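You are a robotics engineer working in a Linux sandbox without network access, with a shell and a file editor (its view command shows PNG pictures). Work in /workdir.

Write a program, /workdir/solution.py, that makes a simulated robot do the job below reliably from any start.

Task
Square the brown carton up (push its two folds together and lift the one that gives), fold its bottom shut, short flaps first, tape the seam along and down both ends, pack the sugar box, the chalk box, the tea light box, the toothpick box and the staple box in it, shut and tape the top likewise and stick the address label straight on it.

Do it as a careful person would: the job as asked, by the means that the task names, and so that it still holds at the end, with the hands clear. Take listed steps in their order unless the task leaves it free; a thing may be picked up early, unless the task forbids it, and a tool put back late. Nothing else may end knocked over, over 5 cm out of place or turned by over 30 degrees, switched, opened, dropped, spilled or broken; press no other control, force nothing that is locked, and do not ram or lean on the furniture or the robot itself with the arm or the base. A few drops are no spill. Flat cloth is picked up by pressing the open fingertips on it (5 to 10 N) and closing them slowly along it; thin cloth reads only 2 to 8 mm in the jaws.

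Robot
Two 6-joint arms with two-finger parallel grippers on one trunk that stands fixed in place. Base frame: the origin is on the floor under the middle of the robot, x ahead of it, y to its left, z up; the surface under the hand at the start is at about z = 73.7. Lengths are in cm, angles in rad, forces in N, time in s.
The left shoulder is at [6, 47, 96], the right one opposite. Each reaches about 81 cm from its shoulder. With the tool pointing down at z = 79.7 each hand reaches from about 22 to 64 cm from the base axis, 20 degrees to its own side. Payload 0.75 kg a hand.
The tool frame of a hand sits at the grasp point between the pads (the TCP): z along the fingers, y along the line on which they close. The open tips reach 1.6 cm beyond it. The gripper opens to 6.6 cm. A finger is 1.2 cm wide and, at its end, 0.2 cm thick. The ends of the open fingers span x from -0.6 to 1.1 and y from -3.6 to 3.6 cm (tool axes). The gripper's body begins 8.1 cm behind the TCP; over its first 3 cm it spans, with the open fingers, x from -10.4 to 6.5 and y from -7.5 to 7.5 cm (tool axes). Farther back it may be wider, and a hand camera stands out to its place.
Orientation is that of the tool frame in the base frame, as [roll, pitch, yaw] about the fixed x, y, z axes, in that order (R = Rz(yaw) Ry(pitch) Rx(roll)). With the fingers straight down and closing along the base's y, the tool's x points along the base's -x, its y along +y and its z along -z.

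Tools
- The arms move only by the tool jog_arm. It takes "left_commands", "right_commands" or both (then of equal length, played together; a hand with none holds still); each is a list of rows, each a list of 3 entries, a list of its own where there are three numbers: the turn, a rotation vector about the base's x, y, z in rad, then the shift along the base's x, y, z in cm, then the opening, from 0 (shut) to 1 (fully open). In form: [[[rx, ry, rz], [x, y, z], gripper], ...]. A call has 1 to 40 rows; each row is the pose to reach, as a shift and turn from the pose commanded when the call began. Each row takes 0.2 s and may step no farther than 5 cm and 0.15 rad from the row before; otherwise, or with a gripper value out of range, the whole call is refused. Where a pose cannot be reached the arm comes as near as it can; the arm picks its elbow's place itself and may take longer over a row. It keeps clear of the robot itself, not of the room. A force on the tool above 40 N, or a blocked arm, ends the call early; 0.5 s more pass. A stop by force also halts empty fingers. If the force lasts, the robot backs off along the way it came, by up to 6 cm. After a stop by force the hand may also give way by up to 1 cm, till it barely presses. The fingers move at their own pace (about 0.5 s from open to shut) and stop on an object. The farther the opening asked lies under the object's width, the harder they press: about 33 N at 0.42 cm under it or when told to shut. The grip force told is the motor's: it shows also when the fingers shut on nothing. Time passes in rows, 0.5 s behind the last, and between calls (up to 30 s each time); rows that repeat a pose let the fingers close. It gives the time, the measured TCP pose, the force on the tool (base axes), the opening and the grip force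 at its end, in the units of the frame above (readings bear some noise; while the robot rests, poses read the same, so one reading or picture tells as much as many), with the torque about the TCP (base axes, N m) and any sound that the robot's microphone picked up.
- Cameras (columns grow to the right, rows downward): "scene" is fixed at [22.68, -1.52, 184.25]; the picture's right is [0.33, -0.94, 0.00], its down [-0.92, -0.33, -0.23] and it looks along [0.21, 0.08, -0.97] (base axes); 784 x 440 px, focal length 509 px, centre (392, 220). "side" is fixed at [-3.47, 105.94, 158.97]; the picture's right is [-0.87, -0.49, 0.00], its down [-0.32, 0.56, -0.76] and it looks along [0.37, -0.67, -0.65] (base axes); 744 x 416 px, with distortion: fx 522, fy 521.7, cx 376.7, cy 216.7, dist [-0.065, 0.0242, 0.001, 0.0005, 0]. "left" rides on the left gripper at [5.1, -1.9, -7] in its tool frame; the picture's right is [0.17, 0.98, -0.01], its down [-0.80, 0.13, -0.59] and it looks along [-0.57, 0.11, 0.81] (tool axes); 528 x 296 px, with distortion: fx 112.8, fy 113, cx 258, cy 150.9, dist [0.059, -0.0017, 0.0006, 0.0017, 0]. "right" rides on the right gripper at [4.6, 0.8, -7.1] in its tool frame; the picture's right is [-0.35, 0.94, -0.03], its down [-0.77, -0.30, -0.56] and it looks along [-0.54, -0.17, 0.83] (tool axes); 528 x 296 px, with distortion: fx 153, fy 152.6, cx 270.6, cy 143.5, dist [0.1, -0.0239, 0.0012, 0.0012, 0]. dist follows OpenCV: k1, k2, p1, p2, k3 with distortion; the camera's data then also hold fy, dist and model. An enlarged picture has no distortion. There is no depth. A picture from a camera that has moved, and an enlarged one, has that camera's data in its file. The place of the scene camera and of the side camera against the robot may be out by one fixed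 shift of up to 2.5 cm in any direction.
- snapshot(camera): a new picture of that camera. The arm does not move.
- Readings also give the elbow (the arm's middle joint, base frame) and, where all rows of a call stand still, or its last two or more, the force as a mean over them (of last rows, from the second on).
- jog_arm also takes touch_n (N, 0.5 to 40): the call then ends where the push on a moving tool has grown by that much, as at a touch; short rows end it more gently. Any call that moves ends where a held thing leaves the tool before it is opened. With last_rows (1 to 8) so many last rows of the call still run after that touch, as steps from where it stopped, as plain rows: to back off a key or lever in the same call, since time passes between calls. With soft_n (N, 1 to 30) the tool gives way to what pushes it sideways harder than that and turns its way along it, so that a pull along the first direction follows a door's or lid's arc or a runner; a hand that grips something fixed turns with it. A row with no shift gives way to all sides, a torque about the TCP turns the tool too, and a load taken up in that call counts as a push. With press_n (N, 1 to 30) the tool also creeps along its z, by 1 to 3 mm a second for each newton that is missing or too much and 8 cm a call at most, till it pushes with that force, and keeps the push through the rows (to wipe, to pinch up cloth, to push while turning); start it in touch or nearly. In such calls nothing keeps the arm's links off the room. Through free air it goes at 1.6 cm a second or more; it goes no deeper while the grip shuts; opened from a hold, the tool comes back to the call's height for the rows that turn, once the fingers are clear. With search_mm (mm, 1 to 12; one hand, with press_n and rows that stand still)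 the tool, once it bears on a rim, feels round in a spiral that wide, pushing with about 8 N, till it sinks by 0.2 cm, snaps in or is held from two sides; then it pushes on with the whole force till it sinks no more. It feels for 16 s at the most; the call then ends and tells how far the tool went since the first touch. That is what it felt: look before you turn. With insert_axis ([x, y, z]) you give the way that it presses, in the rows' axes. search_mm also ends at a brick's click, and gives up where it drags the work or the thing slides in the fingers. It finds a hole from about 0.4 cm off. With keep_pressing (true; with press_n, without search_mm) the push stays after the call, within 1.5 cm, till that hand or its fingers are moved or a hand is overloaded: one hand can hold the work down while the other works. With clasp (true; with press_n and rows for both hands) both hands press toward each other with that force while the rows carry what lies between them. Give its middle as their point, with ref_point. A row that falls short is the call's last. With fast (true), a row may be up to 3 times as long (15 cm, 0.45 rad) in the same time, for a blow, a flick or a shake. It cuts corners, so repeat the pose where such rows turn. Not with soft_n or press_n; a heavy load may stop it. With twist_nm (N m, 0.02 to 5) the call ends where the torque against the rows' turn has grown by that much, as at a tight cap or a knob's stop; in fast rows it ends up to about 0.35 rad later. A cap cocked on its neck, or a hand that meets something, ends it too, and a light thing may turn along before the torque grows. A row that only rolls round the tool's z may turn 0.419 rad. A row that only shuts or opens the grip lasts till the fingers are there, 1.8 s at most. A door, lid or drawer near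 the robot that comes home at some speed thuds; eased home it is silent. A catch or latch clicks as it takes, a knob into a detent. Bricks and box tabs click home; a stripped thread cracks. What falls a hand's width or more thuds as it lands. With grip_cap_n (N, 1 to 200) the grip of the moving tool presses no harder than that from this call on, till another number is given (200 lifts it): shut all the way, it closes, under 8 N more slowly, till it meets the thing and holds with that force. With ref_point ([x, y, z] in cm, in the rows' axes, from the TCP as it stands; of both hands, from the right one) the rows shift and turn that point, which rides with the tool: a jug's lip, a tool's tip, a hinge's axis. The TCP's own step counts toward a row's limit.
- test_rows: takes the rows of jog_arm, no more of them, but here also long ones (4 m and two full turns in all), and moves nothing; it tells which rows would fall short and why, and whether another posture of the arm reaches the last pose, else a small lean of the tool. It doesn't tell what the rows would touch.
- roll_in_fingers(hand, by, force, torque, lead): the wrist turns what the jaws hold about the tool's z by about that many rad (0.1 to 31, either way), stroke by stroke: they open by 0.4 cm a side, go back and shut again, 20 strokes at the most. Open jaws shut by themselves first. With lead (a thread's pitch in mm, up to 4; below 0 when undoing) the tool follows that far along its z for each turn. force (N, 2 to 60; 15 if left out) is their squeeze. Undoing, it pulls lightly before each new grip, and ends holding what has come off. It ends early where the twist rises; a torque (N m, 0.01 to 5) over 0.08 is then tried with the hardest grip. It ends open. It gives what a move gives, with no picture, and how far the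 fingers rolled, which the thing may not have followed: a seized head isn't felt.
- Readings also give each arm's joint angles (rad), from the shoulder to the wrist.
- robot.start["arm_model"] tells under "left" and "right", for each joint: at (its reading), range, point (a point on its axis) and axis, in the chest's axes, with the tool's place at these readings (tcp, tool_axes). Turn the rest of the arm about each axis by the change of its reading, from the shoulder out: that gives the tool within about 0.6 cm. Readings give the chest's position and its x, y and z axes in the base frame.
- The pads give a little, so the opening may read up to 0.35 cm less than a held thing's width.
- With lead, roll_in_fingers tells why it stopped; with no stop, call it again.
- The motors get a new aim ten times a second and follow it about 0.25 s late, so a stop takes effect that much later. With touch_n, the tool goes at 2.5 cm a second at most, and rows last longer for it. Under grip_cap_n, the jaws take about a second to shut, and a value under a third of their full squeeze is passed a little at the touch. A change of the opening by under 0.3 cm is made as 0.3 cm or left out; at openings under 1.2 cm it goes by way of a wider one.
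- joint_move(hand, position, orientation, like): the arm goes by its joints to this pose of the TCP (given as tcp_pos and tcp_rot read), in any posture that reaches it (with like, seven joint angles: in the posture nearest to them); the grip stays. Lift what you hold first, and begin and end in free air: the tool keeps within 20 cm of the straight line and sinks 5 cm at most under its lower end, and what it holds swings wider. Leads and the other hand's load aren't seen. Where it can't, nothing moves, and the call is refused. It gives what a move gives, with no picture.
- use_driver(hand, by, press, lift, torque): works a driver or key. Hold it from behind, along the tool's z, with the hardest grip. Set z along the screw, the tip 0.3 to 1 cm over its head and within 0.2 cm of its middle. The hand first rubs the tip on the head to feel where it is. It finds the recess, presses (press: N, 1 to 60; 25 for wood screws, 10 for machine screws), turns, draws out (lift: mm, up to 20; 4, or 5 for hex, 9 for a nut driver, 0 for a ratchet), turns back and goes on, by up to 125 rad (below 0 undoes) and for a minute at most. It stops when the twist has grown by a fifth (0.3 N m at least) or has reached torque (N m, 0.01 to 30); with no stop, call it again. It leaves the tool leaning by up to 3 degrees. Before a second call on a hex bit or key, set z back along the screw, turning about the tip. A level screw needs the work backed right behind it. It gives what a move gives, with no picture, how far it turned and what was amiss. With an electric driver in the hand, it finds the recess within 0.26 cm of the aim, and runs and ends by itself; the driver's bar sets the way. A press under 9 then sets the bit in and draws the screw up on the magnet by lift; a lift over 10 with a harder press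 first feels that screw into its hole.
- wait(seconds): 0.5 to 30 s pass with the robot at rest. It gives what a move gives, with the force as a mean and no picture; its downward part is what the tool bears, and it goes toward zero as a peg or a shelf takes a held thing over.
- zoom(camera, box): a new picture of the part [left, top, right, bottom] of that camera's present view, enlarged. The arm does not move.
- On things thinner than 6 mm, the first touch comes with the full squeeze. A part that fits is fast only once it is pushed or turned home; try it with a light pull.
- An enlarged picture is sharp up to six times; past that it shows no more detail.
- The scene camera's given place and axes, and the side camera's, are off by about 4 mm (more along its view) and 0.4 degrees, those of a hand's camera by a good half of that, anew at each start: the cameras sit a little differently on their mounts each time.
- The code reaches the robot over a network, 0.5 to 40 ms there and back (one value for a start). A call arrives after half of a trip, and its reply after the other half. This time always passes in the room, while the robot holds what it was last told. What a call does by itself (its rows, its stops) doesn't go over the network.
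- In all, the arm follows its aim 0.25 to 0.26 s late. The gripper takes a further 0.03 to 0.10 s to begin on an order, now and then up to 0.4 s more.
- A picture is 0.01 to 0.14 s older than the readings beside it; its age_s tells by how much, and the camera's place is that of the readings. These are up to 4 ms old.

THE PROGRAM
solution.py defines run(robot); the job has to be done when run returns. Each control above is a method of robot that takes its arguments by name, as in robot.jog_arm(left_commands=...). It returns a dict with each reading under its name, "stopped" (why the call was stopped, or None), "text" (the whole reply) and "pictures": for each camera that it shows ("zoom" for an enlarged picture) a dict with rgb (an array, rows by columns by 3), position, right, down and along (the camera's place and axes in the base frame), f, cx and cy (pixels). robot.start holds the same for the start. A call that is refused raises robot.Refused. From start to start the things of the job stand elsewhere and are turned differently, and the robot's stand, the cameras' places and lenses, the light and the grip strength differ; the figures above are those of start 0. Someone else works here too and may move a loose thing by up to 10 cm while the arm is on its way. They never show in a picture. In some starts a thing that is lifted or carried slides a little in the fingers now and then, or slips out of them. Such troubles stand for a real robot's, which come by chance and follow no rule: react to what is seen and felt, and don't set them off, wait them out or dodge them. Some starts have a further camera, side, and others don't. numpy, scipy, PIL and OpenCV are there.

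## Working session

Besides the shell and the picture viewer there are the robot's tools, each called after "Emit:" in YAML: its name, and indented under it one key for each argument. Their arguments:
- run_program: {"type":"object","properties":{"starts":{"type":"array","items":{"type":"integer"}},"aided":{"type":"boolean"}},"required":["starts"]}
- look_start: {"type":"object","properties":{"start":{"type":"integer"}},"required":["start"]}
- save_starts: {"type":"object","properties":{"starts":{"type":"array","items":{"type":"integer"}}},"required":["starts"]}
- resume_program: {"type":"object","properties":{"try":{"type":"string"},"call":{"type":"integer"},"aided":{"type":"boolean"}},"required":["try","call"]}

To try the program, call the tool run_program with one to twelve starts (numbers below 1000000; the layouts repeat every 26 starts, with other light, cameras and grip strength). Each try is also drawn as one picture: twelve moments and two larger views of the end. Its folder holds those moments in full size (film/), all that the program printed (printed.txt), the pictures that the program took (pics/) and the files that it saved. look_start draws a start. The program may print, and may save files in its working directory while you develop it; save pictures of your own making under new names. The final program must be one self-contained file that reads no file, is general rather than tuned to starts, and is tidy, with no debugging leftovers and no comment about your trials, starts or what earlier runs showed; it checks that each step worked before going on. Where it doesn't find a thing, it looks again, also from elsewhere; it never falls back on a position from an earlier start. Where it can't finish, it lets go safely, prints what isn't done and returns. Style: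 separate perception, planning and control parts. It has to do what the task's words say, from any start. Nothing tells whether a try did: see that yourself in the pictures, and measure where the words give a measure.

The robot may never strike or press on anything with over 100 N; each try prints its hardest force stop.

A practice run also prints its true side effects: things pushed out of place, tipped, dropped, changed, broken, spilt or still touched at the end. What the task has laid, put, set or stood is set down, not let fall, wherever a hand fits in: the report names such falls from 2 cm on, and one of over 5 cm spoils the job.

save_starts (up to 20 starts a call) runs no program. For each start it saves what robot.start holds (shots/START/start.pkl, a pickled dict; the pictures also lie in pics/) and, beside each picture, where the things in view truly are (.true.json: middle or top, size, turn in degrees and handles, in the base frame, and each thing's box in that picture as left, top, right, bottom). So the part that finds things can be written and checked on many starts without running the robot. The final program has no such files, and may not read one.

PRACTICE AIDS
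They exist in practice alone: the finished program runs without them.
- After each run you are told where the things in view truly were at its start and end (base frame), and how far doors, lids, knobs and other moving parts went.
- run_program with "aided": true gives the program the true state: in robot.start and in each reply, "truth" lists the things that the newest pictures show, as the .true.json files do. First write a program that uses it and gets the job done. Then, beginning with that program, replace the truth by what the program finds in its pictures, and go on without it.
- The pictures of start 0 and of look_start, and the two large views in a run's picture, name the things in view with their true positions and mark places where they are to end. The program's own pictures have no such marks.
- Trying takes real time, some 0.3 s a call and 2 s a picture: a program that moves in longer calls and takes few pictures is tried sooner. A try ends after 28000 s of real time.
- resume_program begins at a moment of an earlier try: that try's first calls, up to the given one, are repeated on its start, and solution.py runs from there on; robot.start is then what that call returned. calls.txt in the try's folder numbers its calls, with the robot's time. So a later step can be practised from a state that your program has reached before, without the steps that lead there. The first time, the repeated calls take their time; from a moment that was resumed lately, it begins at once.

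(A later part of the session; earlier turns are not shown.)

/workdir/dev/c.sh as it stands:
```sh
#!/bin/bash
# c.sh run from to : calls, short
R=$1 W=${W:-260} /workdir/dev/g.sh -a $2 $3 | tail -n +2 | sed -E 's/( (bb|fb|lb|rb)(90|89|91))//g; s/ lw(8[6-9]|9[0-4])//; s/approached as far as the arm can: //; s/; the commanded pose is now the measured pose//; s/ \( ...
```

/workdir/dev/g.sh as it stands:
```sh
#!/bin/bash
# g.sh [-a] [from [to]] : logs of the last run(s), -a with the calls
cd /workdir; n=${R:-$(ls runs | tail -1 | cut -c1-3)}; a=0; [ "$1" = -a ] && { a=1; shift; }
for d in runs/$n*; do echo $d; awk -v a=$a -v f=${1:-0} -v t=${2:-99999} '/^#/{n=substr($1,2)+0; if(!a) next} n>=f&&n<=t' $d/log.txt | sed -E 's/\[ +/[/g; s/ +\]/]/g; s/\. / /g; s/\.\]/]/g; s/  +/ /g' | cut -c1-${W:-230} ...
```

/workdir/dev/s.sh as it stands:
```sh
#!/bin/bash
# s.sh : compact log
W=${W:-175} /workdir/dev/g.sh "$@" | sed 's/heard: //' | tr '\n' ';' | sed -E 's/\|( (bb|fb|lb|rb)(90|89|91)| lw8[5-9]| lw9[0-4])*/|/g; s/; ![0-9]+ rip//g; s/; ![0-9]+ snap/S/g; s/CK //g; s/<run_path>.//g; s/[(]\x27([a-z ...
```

Emit:
run_program:
  starts: [14,17,19,20,22,23,24,25]
  aided: true

```text
start 14: the program ran to its end; ended at 1430 s after 655 calls; force stops 0; side effects: branch label is still touched; picture: runs/125_start14/film.png
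truly, at the start (base frame, cm): brown carton middle [43.1, 7.3, 73.4], turned -103.0 degrees; sugar box middle [61.7, 14.7, 75.1], turned -65.0 degrees; brown carton inside top [38.8, 8.2, 81.1], turned -103.0 degrees; chalk box middle [55.7, 49.0, 74.4], turned 105.0 degrees; tea light box middle [50.8, 22.8, 75.0], turned -112.0 degrees; toothpick box middle [54.8, 34.7, 75.0], turned -123.0 degrees; staple box middle [42.2, 31.5, 74.6], turned 32.0 degrees; address label middle [35.7, -41.6, 80.8], turned -137.0 degrees; brown carton back bottom flap middle [31.2, -5.4, 74.4], turned to 0.0 degrees (shut 90.0, open 0.0); brown carton back wall middle [39.8, -7.4, 74.4], turned to 178.0 degrees (shut 90.0, open 0.0); brown carton front bottom flap middle [34.4, 9.2, 73.4], turned to 0.0 degrees (shut 90.0, open 0.0); brown carton left bottom flap middle [35.5, 12.1, 74.1], turned to 0.0 degrees (shut 90.0, open 0.0); brown carton back top flap middle [48.5, -9.3, 74.4], turned to 0.0 degrees (shut 90.0, open 0.0); brown carton left wall middle [43.8, 10.2, 74.1], turned to 2.0 degrees (shut 90.0, open 0.0); brown carton front top flap middle [51.8, 5.3, 73.4], turned to 0.0 degrees (shut 90.0, open 0.0); red tape gun middle [40.6, -25.5, 76.2], turned -34.0 degrees
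truly, at the end (base frame, cm): brown carton middle [45.8, 10.7, 78.5], turned -36.0 degrees; sugar box middle [40.5, 4.3, 75.4], turned -126.0 degrees; brown carton inside top [41.2, 4.5, 74.0], turned -36.0 degrees; chalk box middle [40.6, 4.2, 78.3], turned 54.0 degrees; tea light box middle [45.9, 0.9, 75.7], turned -124.0 degrees; toothpick box middle [34.3, 9.3, 75.7], turned 51.0 degrees; staple box middle [41.8, 5.9, 80.7], turned -125.0 degrees; address label middle [11.5, -75.8, 101.7], turned 51.0 degrees
truly, parts that move: brown carton back bottom flap turns from 90 (shut) to 0 (open) degrees: 0 at the start, -1.5 to 90.3 on the way, 90 at the end; brown carton back wall turns from 90 (shut) to 0 (open) degrees: 178 at the start, 45 to 178 on the way, 87.6 at the end; brown carton front bottom flap turns from 90 (shut) to 0 (open) degrees: 0 at the start, -0.2 to 90.3 on the way, 90 at the end; brown carton left bottom flap turns from 90 (shut) to 0 (open) degrees: 0 at the start, -14.7 to 128.5 on the way, 89.7 at the end; brown carton back top flap turns from 90 (shut) to 0 (open) degrees: 0 at the start, -97.1 to 90.3 on the way, 90.2 at the end; brown carton left wall turns from 90 (shut) to 0 (open) degrees: 2 at the start, 2 to 135 on the way, 92.4 at the end; brown carton front top flap turns from 90 (shut) to 0 (open) degrees: 0 at the start, -4.9 to 90.3 on the way, 90.2 at the end; brown carton left top flap turns from 90 (shut) to 0 (open) degrees: 0 at the start, -13.4 to 127.5 on the way, 89.9 at the end

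start 17: the program ran to its end; ended at 871 s after 396 calls; force stops 0; side effects: none; picture: runs/125_start17/film.png
truly, at the start (base frame, cm): brown carton middle [45.7, 2.5, 74.6], turned -80.0 degrees; sugar box middle [64.3, 25.3, 76.2], turned -65.0 degrees; brown carton inside top [41.3, 1.7, 82.2], turned -80.0 degrees; chalk box middle [52.6, 22.8, 75.5], turned -86.0 degrees; tea light box middle [45.8, 31.1, 76.1], turned -101.0 degrees; toothpick box middle [40.5, 44.0, 76.1], turned -41.0 degrees; staple box middle [55.0, 42.6, 75.7], turned 52.0 degrees; address label middle [52.6, -49.5, 81.9], turned -108.0 degrees; brown carton back bottom flap middle [39.6, -13.9, 75.5], turned to 0.0 degrees (shut 90.0, open 0.0); brown carton front bottom flap middle [36.9, 0.9, 74.6], turned to 0.0 degrees (shut 90.0, open 0.0); brown carton left bottom flap middle [36.8, 3.9, 75.2], turned to 0.0 degrees (shut 90.0, open 0.0); brown carton back wall middle [48.3, -12.3, 75.5], turned to 178.0 degrees (shut 90.0, open 0.0); brown carton left wall middle [45.1, 5.4, 75.2], turned to 2.0 degrees (shut 90.0, open 0.0); brown carton back top flap middle [57.1, -10.7, 75.5], turned to 0.0 degrees (shut 90.0, open 0.0); brown carton front top flap middle [54.4, 4.1, 74.6], turned to 0.0 degrees (shut 90.0, open 0.0); brown carton left top flap middle [53.5, 7.0, 75.2], turned to 0.0 degrees (shut 90.0, open 0.0)
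truly, at the end (base frame, cm): brown carton middle [43.5, -14.2, 87.0], turned -42.0 degrees; sugar box middle [64.3, 25.3, 76.2], turned -65.0 degrees; brown carton inside top [48.6, -8.5, 91.5], turned -42.0 degrees; chalk box middle [52.6, 22.8, 75.5], turned -86.0 degrees; tea light box middle [45.8, 31.1, 76.1], turned -101.0 degrees; toothpick box middle [40.5, 44.0, 76.1], turned -41.0 degrees; staple box middle [55.0, 42.6, 75.7], turned 52.0 degrees; address label middle [52.6, -49.5, 81.9], turned -108.0 degrees
truly, parts that move: brown carton back bottom flap turns from 90 (shut) to 0 (open) degrees: 0 at the start, -1.5 to 90.3 on the way, 90.3 at the end; brown carton front bottom flap turns from 90 (shut) to 0 (open) degrees: 0 at the start, 0 to 90.3 on the way, 90.2 at the end; brown carton left bottom flap turns from 90 (shut) to 0 (open) degrees: 0 at the start, -14.1 to 126.8 on the way, 90 at the end; brown carton back wall turns from 90 (shut) to 0 (open) degrees: 178 at the start, 45 to 178 on the way, 92.6 at the end; brown carton left wall turns from 90 (shut) to 0 (open) degrees: 2 at the start, 2 to 135 on the way, 87.4 at the end; brown carton back top flap turns from 90 (shut) to 0 (open) degrees: 0 at the start, 0 to 1.3 on the way, 0.7 at the end; brown carton front top flap turns from 90 (shut) to 0 (open) degrees: 0 at the start, -1.5 to 1.4 on the way, -0 at the end; brown carton left top flap turns from 90 (shut) to 0 (open) degrees: 0 at the start, -0.8 to 3.3 on the way, -0.2 at the end

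start 19: the program ran to its end; ended at 829 s after 370 calls; force stops 0; side effects: none; picture: runs/125_start19/film.png
truly, at the start (base frame, cm): brown carton middle [40.2, 15.2, 75.0], turned -78.0 degrees; sugar box middle [34.8, 46.0, 76.6], turned 119.0 degrees; brown carton inside top [35.8, 14.2, 82.7], turned -78.0 degrees; chalk box middle [47.5, 35.4, 75.9], turned 5.0 degrees; tea light box middle [24.8, 46.2, 76.5], turned -142.0 degrees; toothpick box middle [22.1, 31.8, 76.5], turned -83.0 degrees; staple box middle [36.4, 29.0, 76.1], turned -114.0 degrees; address label middle [49.9, -34.1, 82.3], turned -86.0 degrees; brown carton back bottom flap middle [34.7, -1.3, 75.9], turned to 0.0 degrees (shut 90.0, open 0.0); brown carton front bottom flap middle [31.5, 13.3, 75.0], turned to 0.0 degrees (shut 90.0, open 0.0); brown carton left bottom flap middle [31.2, 16.3, 75.6], turned to 0.0 degrees (shut 90.0, open 0.0); brown carton back wall middle [43.4, 0.5, 75.9], turned to 178.0 degrees (shut 90.0, open 0.0); brown carton left wall middle [39.5, 18.1, 75.6], turned to 2.0 degrees (shut 90.0, open 0.0); brown carton back top flap middle [52.0, 2.4, 75.9], turned to 0.0 degrees (shut 90.0, open 0.0); brown carton front top flap middle [48.9, 17.1, 75.0], turned to 0.0 degrees (shut 90.0, open 0.0); brown carton left top flap middle [47.9, 19.9, 75.6], turned to 0.0 degrees (shut 90.0, open 0.0)
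truly, at the end (base frame, cm): brown carton middle [41.6, 5.7, 80.0], turned -44.0 degrees; sugar box middle [34.8, 46.0, 76.6], turned 119.0 degrees; brown carton inside top [36.3, 0.2, 75.6], turned -44.0 degrees; chalk box middle [47.5, 35.4, 75.9], turned 5.0 degrees; tea light box middle [24.8, 46.2, 76.5], turned -142.0 degrees; toothpick box middle [21.1, 31.6, 76.5], turned -83.0 degrees; staple box middle [45.4, 44.7, 76.1], turned 87.0 degrees; address label middle [49.9, -34.1, 82.3], turned -86.0 degrees
truly, parts that move: brown carton back bottom flap turns from 90 (shut) to 0 (open) degrees: 0 at the start, -0.2 to 90.3 on the way, 90.2 at the end; brown carton front bottom flap turns from 90 (shut) to 0 (open) degrees: 0 at the start, -0.1 to 90.3 on the way, 90.1 at the end; brown carton left bottom flap turns from 90 (shut) to 0 (open) degrees: 0 at the start, -14.2 to 127.4 on the way, 89.9 at the end; brown carton back wall turns from 90 (shut) to 0 (open) degrees: 178 at the start, 45 to 178 on the way, 87.6 at the end; brown carton left wall turns from 90 (shut) to 0 (open) degrees: 2 at the start, 2 to 135 on the way, 92.4 at the end; brown carton back top flap turns from 90 (shut) to 0 (open) degrees: 0 at the start, -98.5 to 1.8 on the way, -58.2 at the end; brown carton front top flap turns from 90 (shut) to 0 (open) degrees: 0 at the start, -4.7 to 1.2 on the way, -1.2 at the end; brown carton left top flap turns from 90 (shut) to 0 (open) degrees: 0 at the start, -13.2 to 0 on the way, -0.9 at the end

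start 20: the program ran to its end; ended at 1355 s after 558 calls; force stops 0; side effects: none; picture: runs/125_start20/film.png
truly, at the start (base frame, cm): brown carton middle [46.6, 2.3, 74.5], turned -98.0 degrees; sugar box middle [34.5, 44.3, 76.2], turned -142.0 degrees; brown carton inside top [42.2, 2.9, 82.2], turned -98.0 degrees; chalk box middle [38.3, 25.6, 75.5], turned 102.0 degrees; tea light box middle [25.4, 33.4, 76.1], turned 112.0 degrees; toothpick box middle [29.8, 18.8, 76.1], turned -47.0 degrees; staple box middle [52.2, 25.6, 75.7], turned 176.0 degrees; address label middle [52.6, -46.9, 81.9], turned -100.0 degrees; brown carton back bottom flap middle [35.7, -11.3, 75.4], turned to 0.0 degrees (shut 90.0, open 0.0); brown carton right bottom flap middle [35.7, -14.3, 74.8], turned to -0.0 degrees (shut 90.0, open 0.0); brown carton front bottom flap middle [37.8, 3.6, 74.5], turned to 0.0 degrees (shut 90.0, open 0.0); brown carton back wall middle [44.5, -12.5, 75.4], turned to 178.0 degrees (shut 90.0, open 0.0); brown carton left bottom flap middle [38.7, 6.5, 75.2], turned to 0.0 degrees (shut 90.0, open 0.0); brown carton right wall middle [44.1, -15.5, 74.8], turned to 2.0 degrees (shut 90.0, open 0.0); brown carton left wall middle [47.1, 5.3, 75.2], turned to 2.0 degrees (shut 90.0, open 0.0); brown carton back top flap middle [53.3, -13.8, 75.4], turned to 0.0 degrees (shut 90.0, open 0.0)
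truly, at the end (base frame, cm): brown carton middle [42.7, 6.9, 79.6], turned -42.0 degrees; sugar box middle [36.8, 0.7, 76.5], turned 48.0 degrees; brown carton inside top [37.6, 1.2, 75.1], turned -42.0 degrees; chalk box middle [36.9, 0.9, 79.4], turned 47.0 degrees; tea light box middle [41.9, -4.1, 76.8], turned 51.0 degrees; toothpick box middle [31.3, 5.6, 76.8], turned -132.0 degrees; staple box middle [38.3, 2.4, 81.8], turned 48.0 degrees; address label middle [52.6, -46.9, 81.9], turned -100.0 degrees; brown carton back top flap middle [29.8, -6.4, 86.8], turned to -56.4 degrees (shut 90.0, open 0.0); brown carton left top flap middle [32.1, 6.0, 84.7], turned to 83.3 degrees (shut 90.0, open 0.0); brown carton front top flap middle [41.1, 5.0, 87.6], turned to 40.5 degrees (shut 90.0, open 0.0); brown carton right top flap middle [42.5, -3.1, 84.4], turned to 88.5 degrees (shut 90.0, open 0.0); brown carton left wall middle [29.4, 8.6, 79.6], turned to 92.3 degrees (shut 90.0, open 0.0); brown carton back wall middle [31.9, -4.0, 79.6], turned to 87.7 degrees (shut 90.0, open 0.0); brown carton right wall middle [45.2, -5.8, 79.6], turned to 92.3 degrees (shut 90.0, open 0.0); brown carton left bottom flap middle [32.1, 5.9, 74.9], turned to 89.7 degrees (shut 90.0, open 0.0)
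truly, parts that move: brown carton back bottom flap turns from 90 (shut) to 0 (open) degrees: 0 at the start, -1.5 to 90.3 on the way, 90 at the end; brown carton right bottom flap turns from 90 (shut) to 0 (open) degrees: -0 at the start, -13.3 to 129.7 on the way, 89.7 at the end; brown carton front bottom flap turns from 90 (shut) to 0 (open) degrees: 0 at the start, 0 to 90.3 on the way, 90 at the end; brown carton back wall turns from 90 (shut) to 0 (open) degrees: 178 at the start, 45 to 178 on the way, 87.7 at the end; brown carton left bottom flap turns from 90 (shut) to 0 (open) degrees: 0 at the start, -13.8 to 126.6 on the way, 89.7 at the end; brown carton right wall turns from 90 (shut) to 0 (open) degrees: 2 at the start, 2 to 135 on the way, 92.3 at the end; brown carton left wall turns from 90 (shut) to 0 (open) degrees: 2 at the start, 2 to 135 on the way, 92.3 at the end; brown carton back top flap turns from 90 (shut) to 0 (open) degrees: 0 at the start, -97.3 to 1.5 on the way, -56.4 at the end

start 22: the program ran to its end; ended at 1553 s after 682 calls; force stops 0; side effects: none; picture: runs/125_start22/film.png
truly, at the start (base frame, cm): brown carton middle [42.2, 9.2, 74.5], turned -76.0 degrees; sugar box middle [47.5, 36.4, 76.1], turned -23.0 degrees; brown carton inside top [37.9, 8.1, 82.2], turned -76.0 degrees; chalk box middle [69.3, 20.4, 75.4], turned -27.0 degrees; tea light box middle [66.8, 34.8, 76.0], turned 170.0 degrees; toothpick box middle [54.3, 49.9, 76.0], turned 127.0 degrees; staple box middle [33.6, 37.3, 75.6], turned 71.0 degrees; address label middle [41.0, -37.3, 81.8], turned -86.0 degrees; brown carton back bottom flap middle [37.3, -7.5, 75.4], turned to 0.1 degrees (shut 90.0, open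 0.0); brown carton back wall middle [46.0, -5.3, 75.4], turned to 178.0 degrees (shut 90.0, open 0.0); brown carton front bottom flap middle [33.6, 7.0, 74.5], turned to 0.0 degrees (shut 90.0, open 0.0); brown carton left bottom flap middle [33.2, 10.0, 75.2], turned to 0.0 degrees (shut 90.0, open 0.0); brown carton left wall middle [41.5, 12.1, 75.2], turned to 2.0 degrees (shut 90.0, open 0.0); brown carton back top flap middle [54.6, -3.1, 75.4], turned to 0.0 degrees (shut 90.0, open 0.0); red tape gun middle [46.5, -20.6, 77.2], turned -21.0 degrees; brown carton front top flap middle [50.8, 11.4, 74.5], turned to 0.0 degrees (shut 90.0, open 0.0)
truly, at the end (base frame, cm): brown carton middle [46.0, 10.1, 79.5], turned -35.0 degrees; sugar box middle [40.7, 2.9, 76.4], turned -124.0 degrees; brown carton inside top [41.5, 3.9, 75.1], turned -35.0 degrees; chalk box middle [40.9, 3.8, 79.3], turned -124.0 degrees; tea light box middle [45.9, -0.6, 76.7], turned 54.0 degrees; toothpick box middle [34.2, 7.4, 76.7], turned 59.0 degrees; staple box middle [42.3, 5.4, 81.7], turned 55.0 degrees; address label middle [39.5, 1.6, 84.8], turned 55.0 degrees
truly, parts that move: brown carton back bottom flap turns from 90 (shut) to 0 (open) degrees: 0.1 at the start, 0.1 to 90.3 on the way, 90 at the end; brown carton back wall turns from 90 (shut) to 0 (open) degrees: 178 at the start, 45 to 178 on the way, 88.7 at the end; brown carton front bottom flap turns from 90 (shut) to 0 (open) degrees: 0 at the start, 0 to 90.3 on the way, 90 at the end; brown carton left bottom flap turns from 90 (shut) to 0 (open) degrees: 0 at the start, -14.9 to 127.5 on the way, 89.7 at the end; brown carton left wall turns from 90 (shut) to 0 (open) degrees: 2 at the start, 2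 to 135 on the way, 91.3 at the end; brown carton back top flap turns from 90 (shut) to 0 (open) degrees: 0 at the start, -97.5 to 90.3 on the way, 90.3 at the end; brown carton front top flap turns from 90 (shut) to 0 (open) degrees: 0 at the start, -5 to 90.3 on the way, 90.2 at the end; brown carton left top flap turns from 90 (shut) to 0 (open) degrees: 0 at the start, -14.1 to 124.1 on the way, 90 at the end

start 23: the program ran to its end; ended at 1612 s after 706 calls; force stops 0; side effects: none; picture: runs/125_start23/film.png
truly, at the start (base frame, cm): brown carton middle [34.3, 5.3, 74.3], turned -69.0 degrees; sugar box middle [45.8, 32.7, 75.9], turned 20.0 degrees; brown carton inside top [30.1, 3.7, 82.0], turned -69.0 degrees; chalk box middle [49.3, 47.3, 75.2], turned 96.0 degrees; tea light box middle [30.0, 31.5, 75.8], turned 124.0 degrees; toothpick box middle [28.4, 41.7, 75.8], turned -155.0 degrees; staple box middle [33.8, 22.0, 75.4], turned 49.0 degrees; address label middle [54.8, -43.1, 81.6], turned -41.0 degrees; brown carton left wall middle [33.2, 8.1, 75.0], turned to 2.0 degrees (shut 90.0, open 0.0); brown carton back wall middle [39.6, -8.8, 75.2], turned to 178.0 degrees (shut 90.0, open 0.0); brown carton front bottom flap middle [26.0, 2.1, 74.3], turned to 0.0 degrees (shut 90.0, open 0.0); brown carton left bottom flap middle [25.3, 5.1, 75.0], turned to 0.0 degrees (shut 90.0, open 0.0); brown carton left top flap middle [41.2, 11.1, 75.0], turned to 0.0 degrees (shut 90.0, open 0.0); brown carton back bottom flap middle [31.2, -11.9, 75.2], turned to 0.0 degrees (shut 90.0, open 0.0); brown carton front top flap middle [42.6, 8.4, 74.3], turned to 0.0 degrees (shut 90.0, open 0.0); brown carton back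 top flap middle [47.9, -5.6, 75.2], turned to 0.0 degrees (shut 90.0, open 0.0)
truly, at the end (base frame, cm): brown carton middle [44.6, 10.6, 79.4], turned -39.0 degrees; sugar box middle [39.5, 4.3, 76.3], turned -129.0 degrees; brown carton inside top [39.8, 4.6, 74.9], turned -39.0 degrees; chalk box middle [39.2, 4.4, 79.2], turned 51.0 degrees; tea light box middle [44.7, 0.7, 76.5], turned 52.0 degrees; toothpick box middle [33.0, 9.1, 76.6], turned 51.0 degrees; staple box middle [40.4, 5.9, 81.6], turned 52.0 degrees; address label middle [38.0, 2.1, 84.6], turned 53.0 degrees
truly, parts that move: brown carton left wall turns from 90 (shut) to 0 (open) degrees: 2 at the start, 2 to 135 on the way, 90.1 at the end; brown carton back wall turns from 90 (shut) to 0 (open) degrees: 178 at the start, 45 to 178 on the way, 89.9 at the end; brown carton front bottom flap turns from 90 (shut) to 0 (open) degrees: 0 at the start, 0 to 90.3 on the way, 90 at the end; brown carton left bottom flap turns from 90 (shut) to 0 (open) degrees: 0 at the start, -13.1 to 129.3 on the way, 89.7 at the end; brown carton left top flap turns from 90 (shut) to 0 (open) degrees: 0 at the start, -11.5 to 125.6 on the way, 90 at the end; brown carton back bottom flap turns from 90 (shut) to 0 (open) degrees: 0 at the start, 0 to 90.3 on the way, 90 at the end; brown carton front top flap turns from 90 (shut) to 0 (open) degrees: 0 at the start, -4.5 to 90.3 on the way, 90.2 at the end; brown carton back top flap turns from 90 (shut) to 0 (open) degrees: 0 at the start, -102.1 to 90.3 on the way, 90.3 at the end

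start 24: the program ran to its end; ended at 1495 s after 653 calls; force stops 0; side effects: none; picture: runs/125_start24/film.png
truly, at the start (base frame, cm): brown carton middle [43.5, 6.8, 74.6], turned -85.0 degrees; sugar box middle [49.6, 48.1, 76.2], turned 167.0 degrees; brown carton inside top [39.1, 6.4, 82.3], turned -85.0 degrees; chalk box middle [64.7, 32.5, 75.5], turned -83.0 degrees; tea light box middle [49.2, 26.4, 76.1], turned -92.0 degrees; toothpick box middle [61.9, 15.2, 76.1], turned -70.0 degrees; staple box middle [39.0, 33.7, 75.7], turned -55.0 degrees; address label middle [41.2, -45.7, 82.0], turned -127.0 degrees; brown carton back bottom flap middle [36.0, -8.9, 75.5], turned to 0.0 degrees (shut 90.0, open 0.0); brown carton back wall middle [44.8, -8.2, 75.5], turned to 178.0 degrees (shut 90.0, open 0.0); brown carton front bottom flap middle [34.7, 6.0, 74.6], turned to 0.0 degrees (shut 90.0, open 0.0); brown carton left bottom flap middle [34.8, 9.0, 75.3], turned to 0.0 degrees (shut 90.0, open 0.0); brown carton left wall middle [43.3, 9.8, 75.3], turned to 2.0 degrees (shut 90.0, open 0.0); brown carton back top flap middle [53.7, -7.4, 75.5], turned to 0.0 degrees (shut 90.0, open 0.0); brown carton front top flap middle [52.4, 7.5, 74.6], turned to 0.0 degrees (shut 90.0, open 0.0); brown carton left top flap middle [51.7, 10.5, 75.3], turned to 0.0 degrees (shut 90.0, open 0.0)
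truly, at the end (base frame, cm): brown carton middle [44.7, 10.7, 79.7], turned -37.0 degrees; sugar box middle [38.7, 3.2, 76.6], turned 53.0 degrees; brown carton inside top [40.1, 4.5, 75.2], turned -37.0 degrees; chalk box middle [39.3, 4.2, 79.5], turned -127.0 degrees; tea light box middle [45.3, 0.4, 76.9], turned -121.0 degrees; toothpick box middle [33.4, 8.6, 76.9], turned -126.0 degrees; staple box middle [40.3, 6.0, 81.9], turned -127.0 degrees; address label middle [38.2, 2.2, 84.9], turned 53.0 degrees
truly, parts that move: brown carton back bottom flap turns from 90 (shut) to 0 (open) degrees: 0 at the start, -0.6 to 90.3 on the way, 90 at the end; brown carton back wall turns from 90 (shut) to 0 (open) degrees: 178 at the start, 45 to 178 on the way, 88 at the end; brown carton front bottom flap turns from 90 (shut) to 0 (open) degrees: 0 at the start, 0 to 90.3 on the way, 90 at the end; brown carton left bottom flap turns from 90 (shut) to 0 (open) degrees: 0 at the start, -15.5 to 127.3 on the way, 89.7 at the end; brown carton left wall turns from 90 (shut) to 0 (open) degrees: 2 at the start, 2 to 135 on the way, 92 at the end; brown carton back top flap turns from 90 (shut) to 0 (open) degrees: 0 at the start, -97.1 to 90.3 on the way, 90.3 at the end; brown carton front top flap turns from 90 (shut) to 0 (open) degrees: 0 at the start, -5.2 to 90.3 on the way, 90.2 at the end; brown carton left top flap turns from 90 (shut) to 0 (open) degrees: 0 at the start, -13.5 to 126.5 on the way, 90 at the end

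start 25: the program ran to its end; ended at 1452 s after 602 calls; force stops 1, the hardest at 40 N; side effects: none; picture: runs/125_start25/film.png
truly, at the start (base frame, cm): brown carton middle [38.2, 11.3, 74.2], turned -86.0 degrees; sugar box middle [29.0, 32.9, 75.8], turned 89.0 degrees; brown carton inside top [33.7, 11.0, 81.9], turned -86.0 degrees; chalk box middle [41.4, 45.3, 75.1], turned -132.0 degrees; tea light box middle [42.6, 28.1, 75.7], turned -57.0 degrees; toothpick box middle [51.9, 40.7, 75.7], turned 73.0 degrees; staple box middle [55.2, 30.1, 75.3], turned -160.0 degrees; address label middle [55.3, -39.1, 81.6], turned -81.0 degrees; brown carton back wall middle [39.1, -3.7, 75.1], turned to 178.0 degrees (shut 90.0, open 0.0); brown carton back bottom flap middle [30.2, -4.2, 75.1], turned to 0.0 degrees (shut 90.0, open 0.0); brown carton right bottom flap middle [30.8, -7.2, 74.5], turned to -0.0 degrees (shut 90.0, open 0.0); brown carton back top flap middle [48.0, -3.1, 75.1], turned to 0.0 degrees (shut 90.0, open 0.0); brown carton front bottom flap middle [29.3, 10.8, 74.2], turned to 0.0 degrees (shut 90.0, open 0.0); red tape gun middle [41.7, -22.7, 76.9], turned 7.0 degrees; brown carton left wall middle [38.0, 14.3, 74.9], turned to 2.0 degrees (shut 90.0, open 0.0); brown carton left bottom flap middle [29.5, 13.8, 74.9], turned to 0.0 degrees (shut 90.0, open 0.0)
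truly, at the end (base frame, cm): brown carton middle [42.7, 6.4, 79.3], turned -43.0 degrees; sugar box middle [36.6, 0.6, 76.2], turned 47.0 degrees; brown carton inside top [37.5, 0.8, 74.8], turned -43.0 degrees; chalk box middle [37.0, 0.8, 79.1], turned 47.0 degrees; tea light box middle [40.7, -3.9, 76.5], turned -138.0 degrees; toothpick box middle [30.9, 6.0, 76.5], turned -135.0 degrees; staple box middle [38.3, 2.1, 81.5], turned 47.0 degrees; address label middle [55.3, -39.1, 81.6], turned -81.0 degrees; brown carton back top flap middle [29.6, -6.9, 86.3], turned to -58.8 degrees (shut 90.0, open 0.0); brown carton left top flap middle [32.1, 5.6, 84.4], turned to 83.6 degrees (shut 90.0, open 0.0); brown carton front top flap middle [41.0, 4.6, 87.2], turned to 41.1 degrees (shut 90.0, open 0.0); brown carton right top flap middle [42.4, -3.6, 84.1], turned to 88.4 degrees (shut 90.0, open 0.0); brown carton back wall middle [31.8, -4.5, 79.3], turned to 87.9 degrees (shut 90.0, open 0.0); brown carton left wall middle [29.4, 8.2, 79.3], turned to 92.1 degrees (shut 90.0, open 0.0); brown carton right wall middle [45.1, -6.3, 79.3], turned to 92.1 degrees (shut 90.0, open 0.0); brown carton left bottom flap middle [32.1, 5.5, 74.6], turned to 89.7 degrees (shut 90.0, open 0.0)
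truly, parts that move: brown carton back wall turns from 90 (shut) to 0 (open) degrees: 178 at the start, 45 to 178 on the way, 87.9 at the end; brown carton back bottom flap turns from 90 (shut) to 0 (open) degrees: 0 at the start, -1.5 to 90.3 on the way, 89.9 at the end; brown carton right bottom flap turns from 90 (shut) to 0 (open) degrees: -0 at the start, -13.4 to 128.9 on the way, 89.7 at the end; brown carton back top flap turns from 90 (shut) to 0 (open) degrees: 0 at the start, -100 to 1.6 on the way, -58.8 at the end; brown carton front bottom flap turns from 90 (shut) to 0 (open) degrees: 0 at the start, -0.9 to 90.2 on the way, 89.9 at the end; brown carton left wall turns from 90 (shut) to 0 (open) degrees: 2 at the start, 2 to 135 on the way, 92.1 at the end; brown carton left bottom flap turns from 90 (shut) to 0 (open) degrees: 0 at the start, -15.3 to 126.8 on the way, 89.7 at the end; brown carton left top flap turns from 90 (shut) to 0 (open) degrees: 0 at the start, -13.4 to 126.1 on the way, 83.6 at the end
```

```bash
cd /workdir && dev/s.sh | sed -E 's/calibrate [0-9]+;w [0-9.]+;w [0-9.]+;//'
```

```text
runs/125_start14;square_up 126;shut_bottom 185;r-_R;-rRRR;r-RRR;r-RRS;tape_bottom 278;fill 454; !490 left hand  (row 9: the arm would meet the robot's body; short by 0.3 cm and 0.0 rad) [-1.31, 0.54, 2.28, 2.3, 1.09, ;shut_top 503;r-_R;-rRRR;r-RRR;-rRRS;tape_top 604;FAIL [steps stick_label check] Halt: the label does not lie straight
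runs/125_start17;square_up 104;shut_bottom 174;r-RR;------;again: the tape gun's roller found no hold.S;-r_R;rRRR; fit#276 None | C[32.8 -21 86.5] -69 88; fit#278 None | C[32.8 -21 86.5] -69 88;again: the carton does not stand as it should.S; fit#292 [7.5 1.5] -1 [-4 20 0 21 0] err 0.2 0.4 -0 | ; fit#294 [7.6 1.5] -1 [-4 13 0 21 0] err 0.2 0.4 -0 | ;r-RR;----RRR;rRRR;r-RRS;tape_bottom 388;again: the right hand cannot reach [42 -12 88].;again: the right hand cannot reach [42 -12 88].;FAIL [steps fill persist lay_down travel route] Halt: the right hand cannot reach [42 -12 88]
runs/125_start19; fit#116 [0.4 -4.8] 1 [1] | ;square_up 116;shut_bottom 175;r-_R;-rRRR;r-RRR;r-RRS;tape_bottom 278; !326 left hand  (row 4: the arm would meet the robot's body; short by 0.3 cm and 0.0 rad) [-0.56, 0.14, 2.48, -0.32, 0.69;again: the toothpick box is not between the fingers.;again: the toothpick box is out of reach.;again: the toothpick box is out of reach.;again: the toothpick box is out of reach.;FAIL [steps fill pack persist <lambda> fetch_box set_box_aside] Halt: the toothpick box 
runs/125_start20;square_up 127;[54 85 40 85] ;shut_bottom 186;r-_R;r-RRR;r-RRR;r-RRS;tape_bottom 272;fill 415; !453 left hand  (row 2: the arm would meet the robot's body; short by 0.2 cm and 0.087 rad) [-1.3, 0.39, 2.31, 2.4, 0.83,;again: an arm fell short of its pose.;again: a flap was missed.;FAIL [steps shut_top fold_flaps persist attempt fold_long_flaps grip_flaps] Halt: a flap
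runs/125_start22;square_up 111;shut_bottom 170;r-RR, rip;-rRRR;-rRRR;-rRRS;tape_bottom 255; fit#270 [-4.3 -0] -1 [-1] err 7.6 0.2 -0 | ;MOVED#415 chalk box [52.8 25.5 75.4] [48.8 23.8 75.4];fill 455;shut_top 505;r-RR;-r-RRR;-rRRR;r-RRS;tape_top 602;stick_label 652;return_gun 669;label [-2.7 0.4 5.2] 0.0 [84.7, 84.8]
runs/125_start23;calibrate 65; !94 stopped in row 1 (left hand): the held thing left the tool; the commanded pose is now the ;again;w 36.2;w 35.2; fit#164 [0.1 -3.5] 1 [2] | ;square_up 164;shut_bottom 223;rr_R; held#256 [4.9 0 0.5] rel105 G[5.8 0.4 -0.2] rel106 tw-0 ca1;r-RRR, rip;----RRR;r-RRS;tape_bottom 311;fill 465;shut_top 515; held#540 [5.3 0 0.4] rel105 G[5.1 0.9 -0.1] rel105 tw-0 ca-1;r-_R; held#548 [5 0 0.3] rel104 G[5.8 0.4 -0.4] rel105 tw-0 ca0;-rRRR;----RRR;r-RRS;tape_top 618;stick_label 673;return_gun 693;label [-3.6 0.3 5.4] 2.0 [84.6, 84.7]
runs/125_start24;calibrate 65;MOVED#66 tea light box [49.2 26.4 76.1] [51.6 31.6 76.1];MOVED#67 tea light box [51.6 31.6 76.1] [52.4 33.6 76.1];w 36.0;w 34.8;square_up 114;shut_bottom 173;r-_R;-----RRR;r-RRR; held#238 [4.5 0 -0.3] rel106 G[5.4 -0.1 -1.1] rel106 tw1 ca-0;r-RRS;tape_bottom 258;fill 425;shut_top 475;r-_R;r-RRR;r-RRR;r-RRS;tape_top 572;stick_label 622;return_gun 640;label [-3.4 0.5 5.2] 0.0 [84.9, 85.0]
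runs/125_start25;calibrate 70;MOVED#73 sugar box [29 32.9 75.8] [31 38.5 75.8]; !73 stopped in row 5 (left hand):  40 N;again;w 35.8;w 34.8;square_up 149;shut_bottom 208;r-RR;r-RRR;r-RRR;r-RRS;tape_bottom 297;fill 448; !497 left hand  (row 2: the arm would meet the robot's body; short by 0.1 cm and 0.07 rad) [-1.29, 0.39, 2.32, 2.28, 0.82;again: an arm fell short of its pose.;again: a flap was missed.;FAIL [steps shut_top fold_flaps persist attempt fold_long_flaps grip_flaps] Halt: a flap;
```

```bash
cd /workdir && dev/c.sh 125_start20 449 454 | cut -c1-250; dev/c.sh 125_start25 496 497 | cut -c1-250; echo; dev/c.sh 125_start17 198 216 | cut -c1-150; echo;  dev/c.sh 125_start19 320 330 | cut -c1-250 | sed 's/|.*//'; echo; dev/c.sh 125_start25 71 76 | cut -c1-200 | sed 's/|.*//'
```

```text
#449 l [32.2 7.5 87.6] e [.1 -.1 .3] F [-1 2 1] o .4 r [32.9 -1.5 93.2] e [0 -.1 0] F [6 7 0] o 6.6 | bt-57 ft63 lt87 rt89 C[42.1 6.8 79.7] -41 90
#450 l [31.9 7 86.4] e [0 -.3 .2] F [-2 5 4] o .7 | bt-57 ft72 lt88 rt89 C[42.2 6.6 79.6] -41 90
#451 r [21.6 -4.8 92.7] e [-.1 0 .1] F [0 1 2] o 6.6 | bt-57 ft72 lt88 C[42.2 6.6 79.6] -41 90
#452 r [21.6 -4.8 88] e [-.1 0 .4] F [1 1 3] o 6.6 | bt-60 ft72 lt88 C[42.2 6.6 79.6] -41 90
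#453 l [32 7 86.5] e [.2 -.4 .4] F [-1 4 3] o .7 r [22.6 -3.9 88.1] e [-3.6 -3.8 -2] F [-4 -4 0] o 6.6 | bt-58 ft72 lt88 C[42.2 6.5 79.7] -41 90
 !453 left hand out of reach, row 2 (row 2: the arm would meet the robot's body; short by .2 cm and .087 rad) [-1.3, .39, 2.31, 2.4, .83, 1.67] [1.03, .18, 2.12, 1.1, .38, 1.74]
#454 | bt-58 ft72 lt88 C[42.2 6.5 79.7] -41 90
#496 r [21.4 -4.5 87.3] e [-.1 -.2 .1] F [1 1 3] o 6.6 | bt-64 ft74 lt88 C[42.1 7 79.3] -40 90
#497 l [31.5 7.7 85.9] e [0 -.2 .2] F [-1 2 3] o .8 r [22.3 -3.6 87.5] e [-3.6 -4.1 -2.2] F [-2 -3 1] o 6.6 | bt-59 ft73 lt88 C[42.1 7 79.3] -40 90
 !497 left hand out of reach, row 2 (row 2: the arm would meet the robot's body; short by .1 cm and .07 rad) [-1.29, .39, 2.32, 2.28, .82, 1.64] [1.06, .21, 2.12, 1.09, .38, 1.63]

#200 r [54.3 -27.9 89.2] e [-.1 0 -.4] F [-3 -2 0] o 2.2 | fb83 lt2 C[29.7 -4.2 86.5] -59 86
#201 r [53.5 -26.4 88.9] e [-.5 .9 -.3] F [-2 -4 0] o 2.2 | fb84 lt2 C[29.6 -4.1 86.5] -59 86
 !201 heard: rip
#202 r [53.5 -26.5 88.9] e [-.1 -.1 -.3] F [0 -7 0] o 2.2 | fb84 lt2 C[29.6 -4.1 86.5] -59 86
#203 r [53.3 -26.2 90.7] e [-.1 0 -.3] F [6 -3 -10] o 2.2 | fb84 lt3 C[29.4 -3.8 86.5] -59 86
 !203 heard: rip
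#204 r [53.3 -26.1 92.3] e [-.1 0 -.5] F [5 -2 -10] o 2.2 | fb84 lt3 C[29.4 -3.7 86.5] -59 86
 !204 heard: rip
r-RR
#205 r [54.1 -27.6 92] e [0 -.2 -.3] F [1 0 -2] o 2.2 | fb84 lt3 C[29.4 -3.7 86.5] -59 86
#206 r [43.1 -6.9 113.7] e [.3 -.3 -.3] F [-3 -5 -3] o 2.2 | fb84 lt3 C[29.4 -3.7 86.5] -59 86
#208 r [43.4 -7.5 113.3] e [.2 -.2 0] F [2 0 1] o 2.2 | fb86 C[29.4 -3.7 86.5] -59 86
 !208 heard: rip
#209 r [43.4 -7.5 113.2] e [.3 -.3 0] F [0 -2 5] o 2.2 | fb86 C[29.4 -3.7 86.5] -59 86
#210 r [43.9 -7.9 112.3] e [.8 -.7 -.5] F [2 -1 0] o 2.2 | fb86 C[29.4 -3.7 86.5] -59 86
#211 r [44 -8 111.4] e [.8 -.7 -.9] F [1 -2 -1] o 2.2 | fb86 C[29.4 -3.7 86.5] -59 86
#212 r [44 -8 110.5] e [.9 -.8 -1] F [2 -2 -1] o 2.2 | fb86 C[29.4 -3.7 86.5] -59 86
#213 r [44 -8 109.6] e [.9 -.8 -1] F [2 -1 -1] o 2.2 | fb86 C[29.4 -3.7 86.5] -59 86
#214 r [44.1 -8 108.7] e [.9 -.8 -.9] F [2 -2 0] o 2.2 | fb86 C[29.4 -3.7 86.5] -59 86
------
Trying again: the tape gun's roller found no hold.
#215 l [31.7 5.3 92.2] e [0 0 .1] F [3 -2 2] o 6.6 r [44.2 -8.1 108.2] e [.2 -.1 -.5] F [1 1 -2] o 2.2 | fb86 C[29.4 -3.7 86.5] -59 86
 !215 heard: snap
#216 l [31.7 5.3 92.2] e [0 0 .1] F [3 -2 2] o 6.6 | fb86 C[29.4 -3.7 86.5] -59 86

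#324 l [23.7 32.4 82] e [.1 .1 .2] F [1 -1 2] o 6.6 
#326 l [22.3 31.9 77.7] e [.4 0 1.7] F [1 1 2] o 6.6 
 !326 left hand out of reach, row 4 (row 4: the arm would meet the robot's body; short by .3 cm and .0 rad) [-.56, .14, 2.48, -.32, .69, -2.08] [-1.39, -.21, 1.73, -.09, 1.61, .16]
#327 l [22.4 31.9 77.8] e [.5 0 1.7] F [1 2 11] o 1.8 
Trying again: the toothpick box is not between the fingers.
#328 l [23.2 31.8 79.5] e [.8 -.1 1.8] F [2 -1 -3] o .0 r [9.9 -76 106.1] e [0 -0 0] F [0 -2 -1] o .0 
#329 l [23.3 31.8 79.5] e [.9 -.1 1.8] F [3 -2 -2] o 2.0 
#330 l [24 32.1 86.2] e [.4 0 1.5] F [1 -1 -2] o 2.0 

#71 l [28.7 32.9 81.6] e [-.1 0 0] F [0 0 2] o 6.6 
MOVED#73 sugar box [29 32.9 75.8] [31 38.5 75.8]
#73 l [28.7 32.8 77.6] e [0 -0 2] F [-1 0 5] o 6.6 
 !73 stopped in row 5 (left hand): the force on the tool passed its limit at 40 N (the readings
#74 
Trying again: stopped in row 5 (left hand): the force on the tool passed its limit at 40 N (the readings are from after the stop).
#75 l [28.4 32.9 77.7] e [0 0 0] F [0 0 -1] o 6.6 r [9.9 -76 105.8] e [0 0 0] F [0 0 0] o 6.6 
#76 l [28.4 32.9 77.7] e [0 0 0] F [-2 1 -1] o 6.6 
```

```bash
cd /workdir && cat src/56_job_label.py; dev/c.sh 125_start14 605 655 | cut -c1-200 | sed 's/ C\[.*//' | grep -v "^#6[3-5][0-9] l"
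```

```text
    def fetch_label(self):
        """Brings the label over the carton. Returns the tool's pose in the label's frame, or None if it isn't in the fingers."""
        arms, work = self.arms, self.work
        self.look_over_table()
        work.label = self.seek("label", lambda view: find_label(view, work.table))
        grip, level = label_grips(work, self.carton)
        path, arms.gap["right"] = peeling(work.label, grip), 3.0
        self.travel(right=path)
        arms.go("right", path[1], speed=8)
        arms.settle("right")
        arms.go("right", path[2], speed=4)
        arms.go("right", gap=0, hold=4, grip_cap_n=200)
        arms.go("right", path[3:], speed=4)
        over = raised(self.carton @ LABEL_PLACE, 7)
        self.travel(right=[raised(over @ level, 6), raised(over @ level, -6)], load=[apply(inv(level) @ DROOP, LABEL)])
        arms.go("right", over @ level, speed=6)
        arms.settle("right")
        self.see_carton(SHUT)
        seen = fit_label(self.sight.look([apply(over, LABEL)], 4, 0.08), over @ DROOP)
        if seen is None:
            return None
        return inv(place(*seen[:2, 3], over[2, 3], heading(seen[:3, 1]) - 90)) @ over @ level

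    def stick_label(self):
        """Lays the label along the seam, holds its far end while the fingers slide out, and presses it down all over."""
        arms = self.arms
        hold = first((T for T in (self.fetch_label() for _ in range(3)) if T is not None), "the label could not be taken")
        label = self.carton @ LABEL_PLACE
        arms.go("right", [label @ pose([x, 0, up]) @ hold for x, up in ((0.4, 3.5), (0, 1.4))], speed=3)
        arms.gap["left"] = 0.0
        self.travel(left=[label @ dabbing(4, 6), label @ dabbing(-5, 0)])
        arms.go("left", label @ dabbing(4, 0), speed=5)
        arms.go("left", push=-8 * Z)
        arms.shift("right", 0.7 * Z, gap=1.5, hold=3, speed=2)
        arms.go("right", [backed(arms.aim["right"], 4), raised(backed(arms.aim["right"], 5), 6)], speed=3)
        self.park("right")
        for gap in (0.0, 5.0):
            for x in np.linspace(4.6, -4.6, 6):
                arms.go("left", [raised(arms.aim["left"], 1.5), label @ dabbing(x, 1.5)], gap=gap, push=0 * Z, speed=6)
                arms.go("left", label @ dabbing(x, -0.2), push=-10 * Z, speed=4, hold=1)
        arms.shift("left", 6 * Z, push=0 * Z)
        self.park()
        self.see_carton(SHUT)
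        seen = fit_label(self.sight.look(self.work.carton, 2, 0.08), label)
        check(seen is not None and abs(wrap(heading(seen[:3, 0]) - heading(self.carton[:3, 1]))) < 5, "the label does not lie straight")
#611 r [34 -33.5 90.3] e [.2 .1 -.1] F [-1 -2 1] o 3.0 | bt90 ft90 lt90
#612 r [33.9 -33.5 81.4] e [.1 .1 0] F [-2 -3 3] o 3.0 | bt90 ft90 lt90
#613 r [33.7 -37.4 80.7] e [0 .2 0] F [3 3 -4] o 3.0 | bt90
#614 r [33.7 -37.4 80.9] e [0 .2 .2] F [0 2 2] o .0 | bt90
#615 r [33.8 -37.7 96.7] e [.1 -.1 0] F [0 0 -2] o .0 | bt90
#616 r [37.8 -2.9 115.2] e [-3.1 -1.9 18.4] F [-5 -3 -1] o .0 | bt90 ft90 lt90
#617 r [41 -.9 96.9] e [.1 .1 0] F [-4 -3 2] o .0 | L[39.6 2.8 95] 53 t28
#618 r [41 -1 91] e [.1 -.1 .1] F [-4 -2 3] o .0 | L[39.5 3 89.5] 53 t22
#621 r [40.8 -.4 86.2] e [.2 .1 .9] F [-6 -5 10] o .0 | L[39.3 3.9 85.2] 54 t16
#622 l [34.7 5.7 90.3] e [-.1 -.3 .8] F [1 0 3] o .0 | L[39.3 3.9 85.2] 54 t16
#623 l [34.6 5.8 83.9] e [-.2 -.2 .4] F [-2 3 8] o .0 | L[39.3 3.9 85] 55 t15
#624 l [34.6 5.8 83.9] e [-.2 -.2 .4] F [0 -1 10] o .0 | L[39.3 3.9 85] 55 t15
#625 r [40.9 -.3 86.7] e [.3 .2 .8] F [4 4 -1] o 1.4 | L[39.4 4 85] 55 t18
#626 r [41.5 -5.4 91.9] e [.1 0 -0] F [4 2 -4] o 1.5 | L[40.8 -1.7 88.3] 39 t43
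#627 r [9.9 -76.1 106.5] e [-.1 -.1 .5] F [0 -3 1] o 1.5 | bt90 ft90 lt90 rt90
#628 l [34.3 6.3 85.1] e [0 -.1 .1] F [3 -7 -1] o .0 | bt90 ft90 lt90 rt90
#629 l [34.2 6.4 83.8] e [-.1 0 .5] F [-5 5 15] o .0 | bt90 ft90 lt90 rt90
FAIL [('steps', 2461), ('stick_label', 2239), ('check', 1430)] <run_path>.Halt: the label does not lie straight
```

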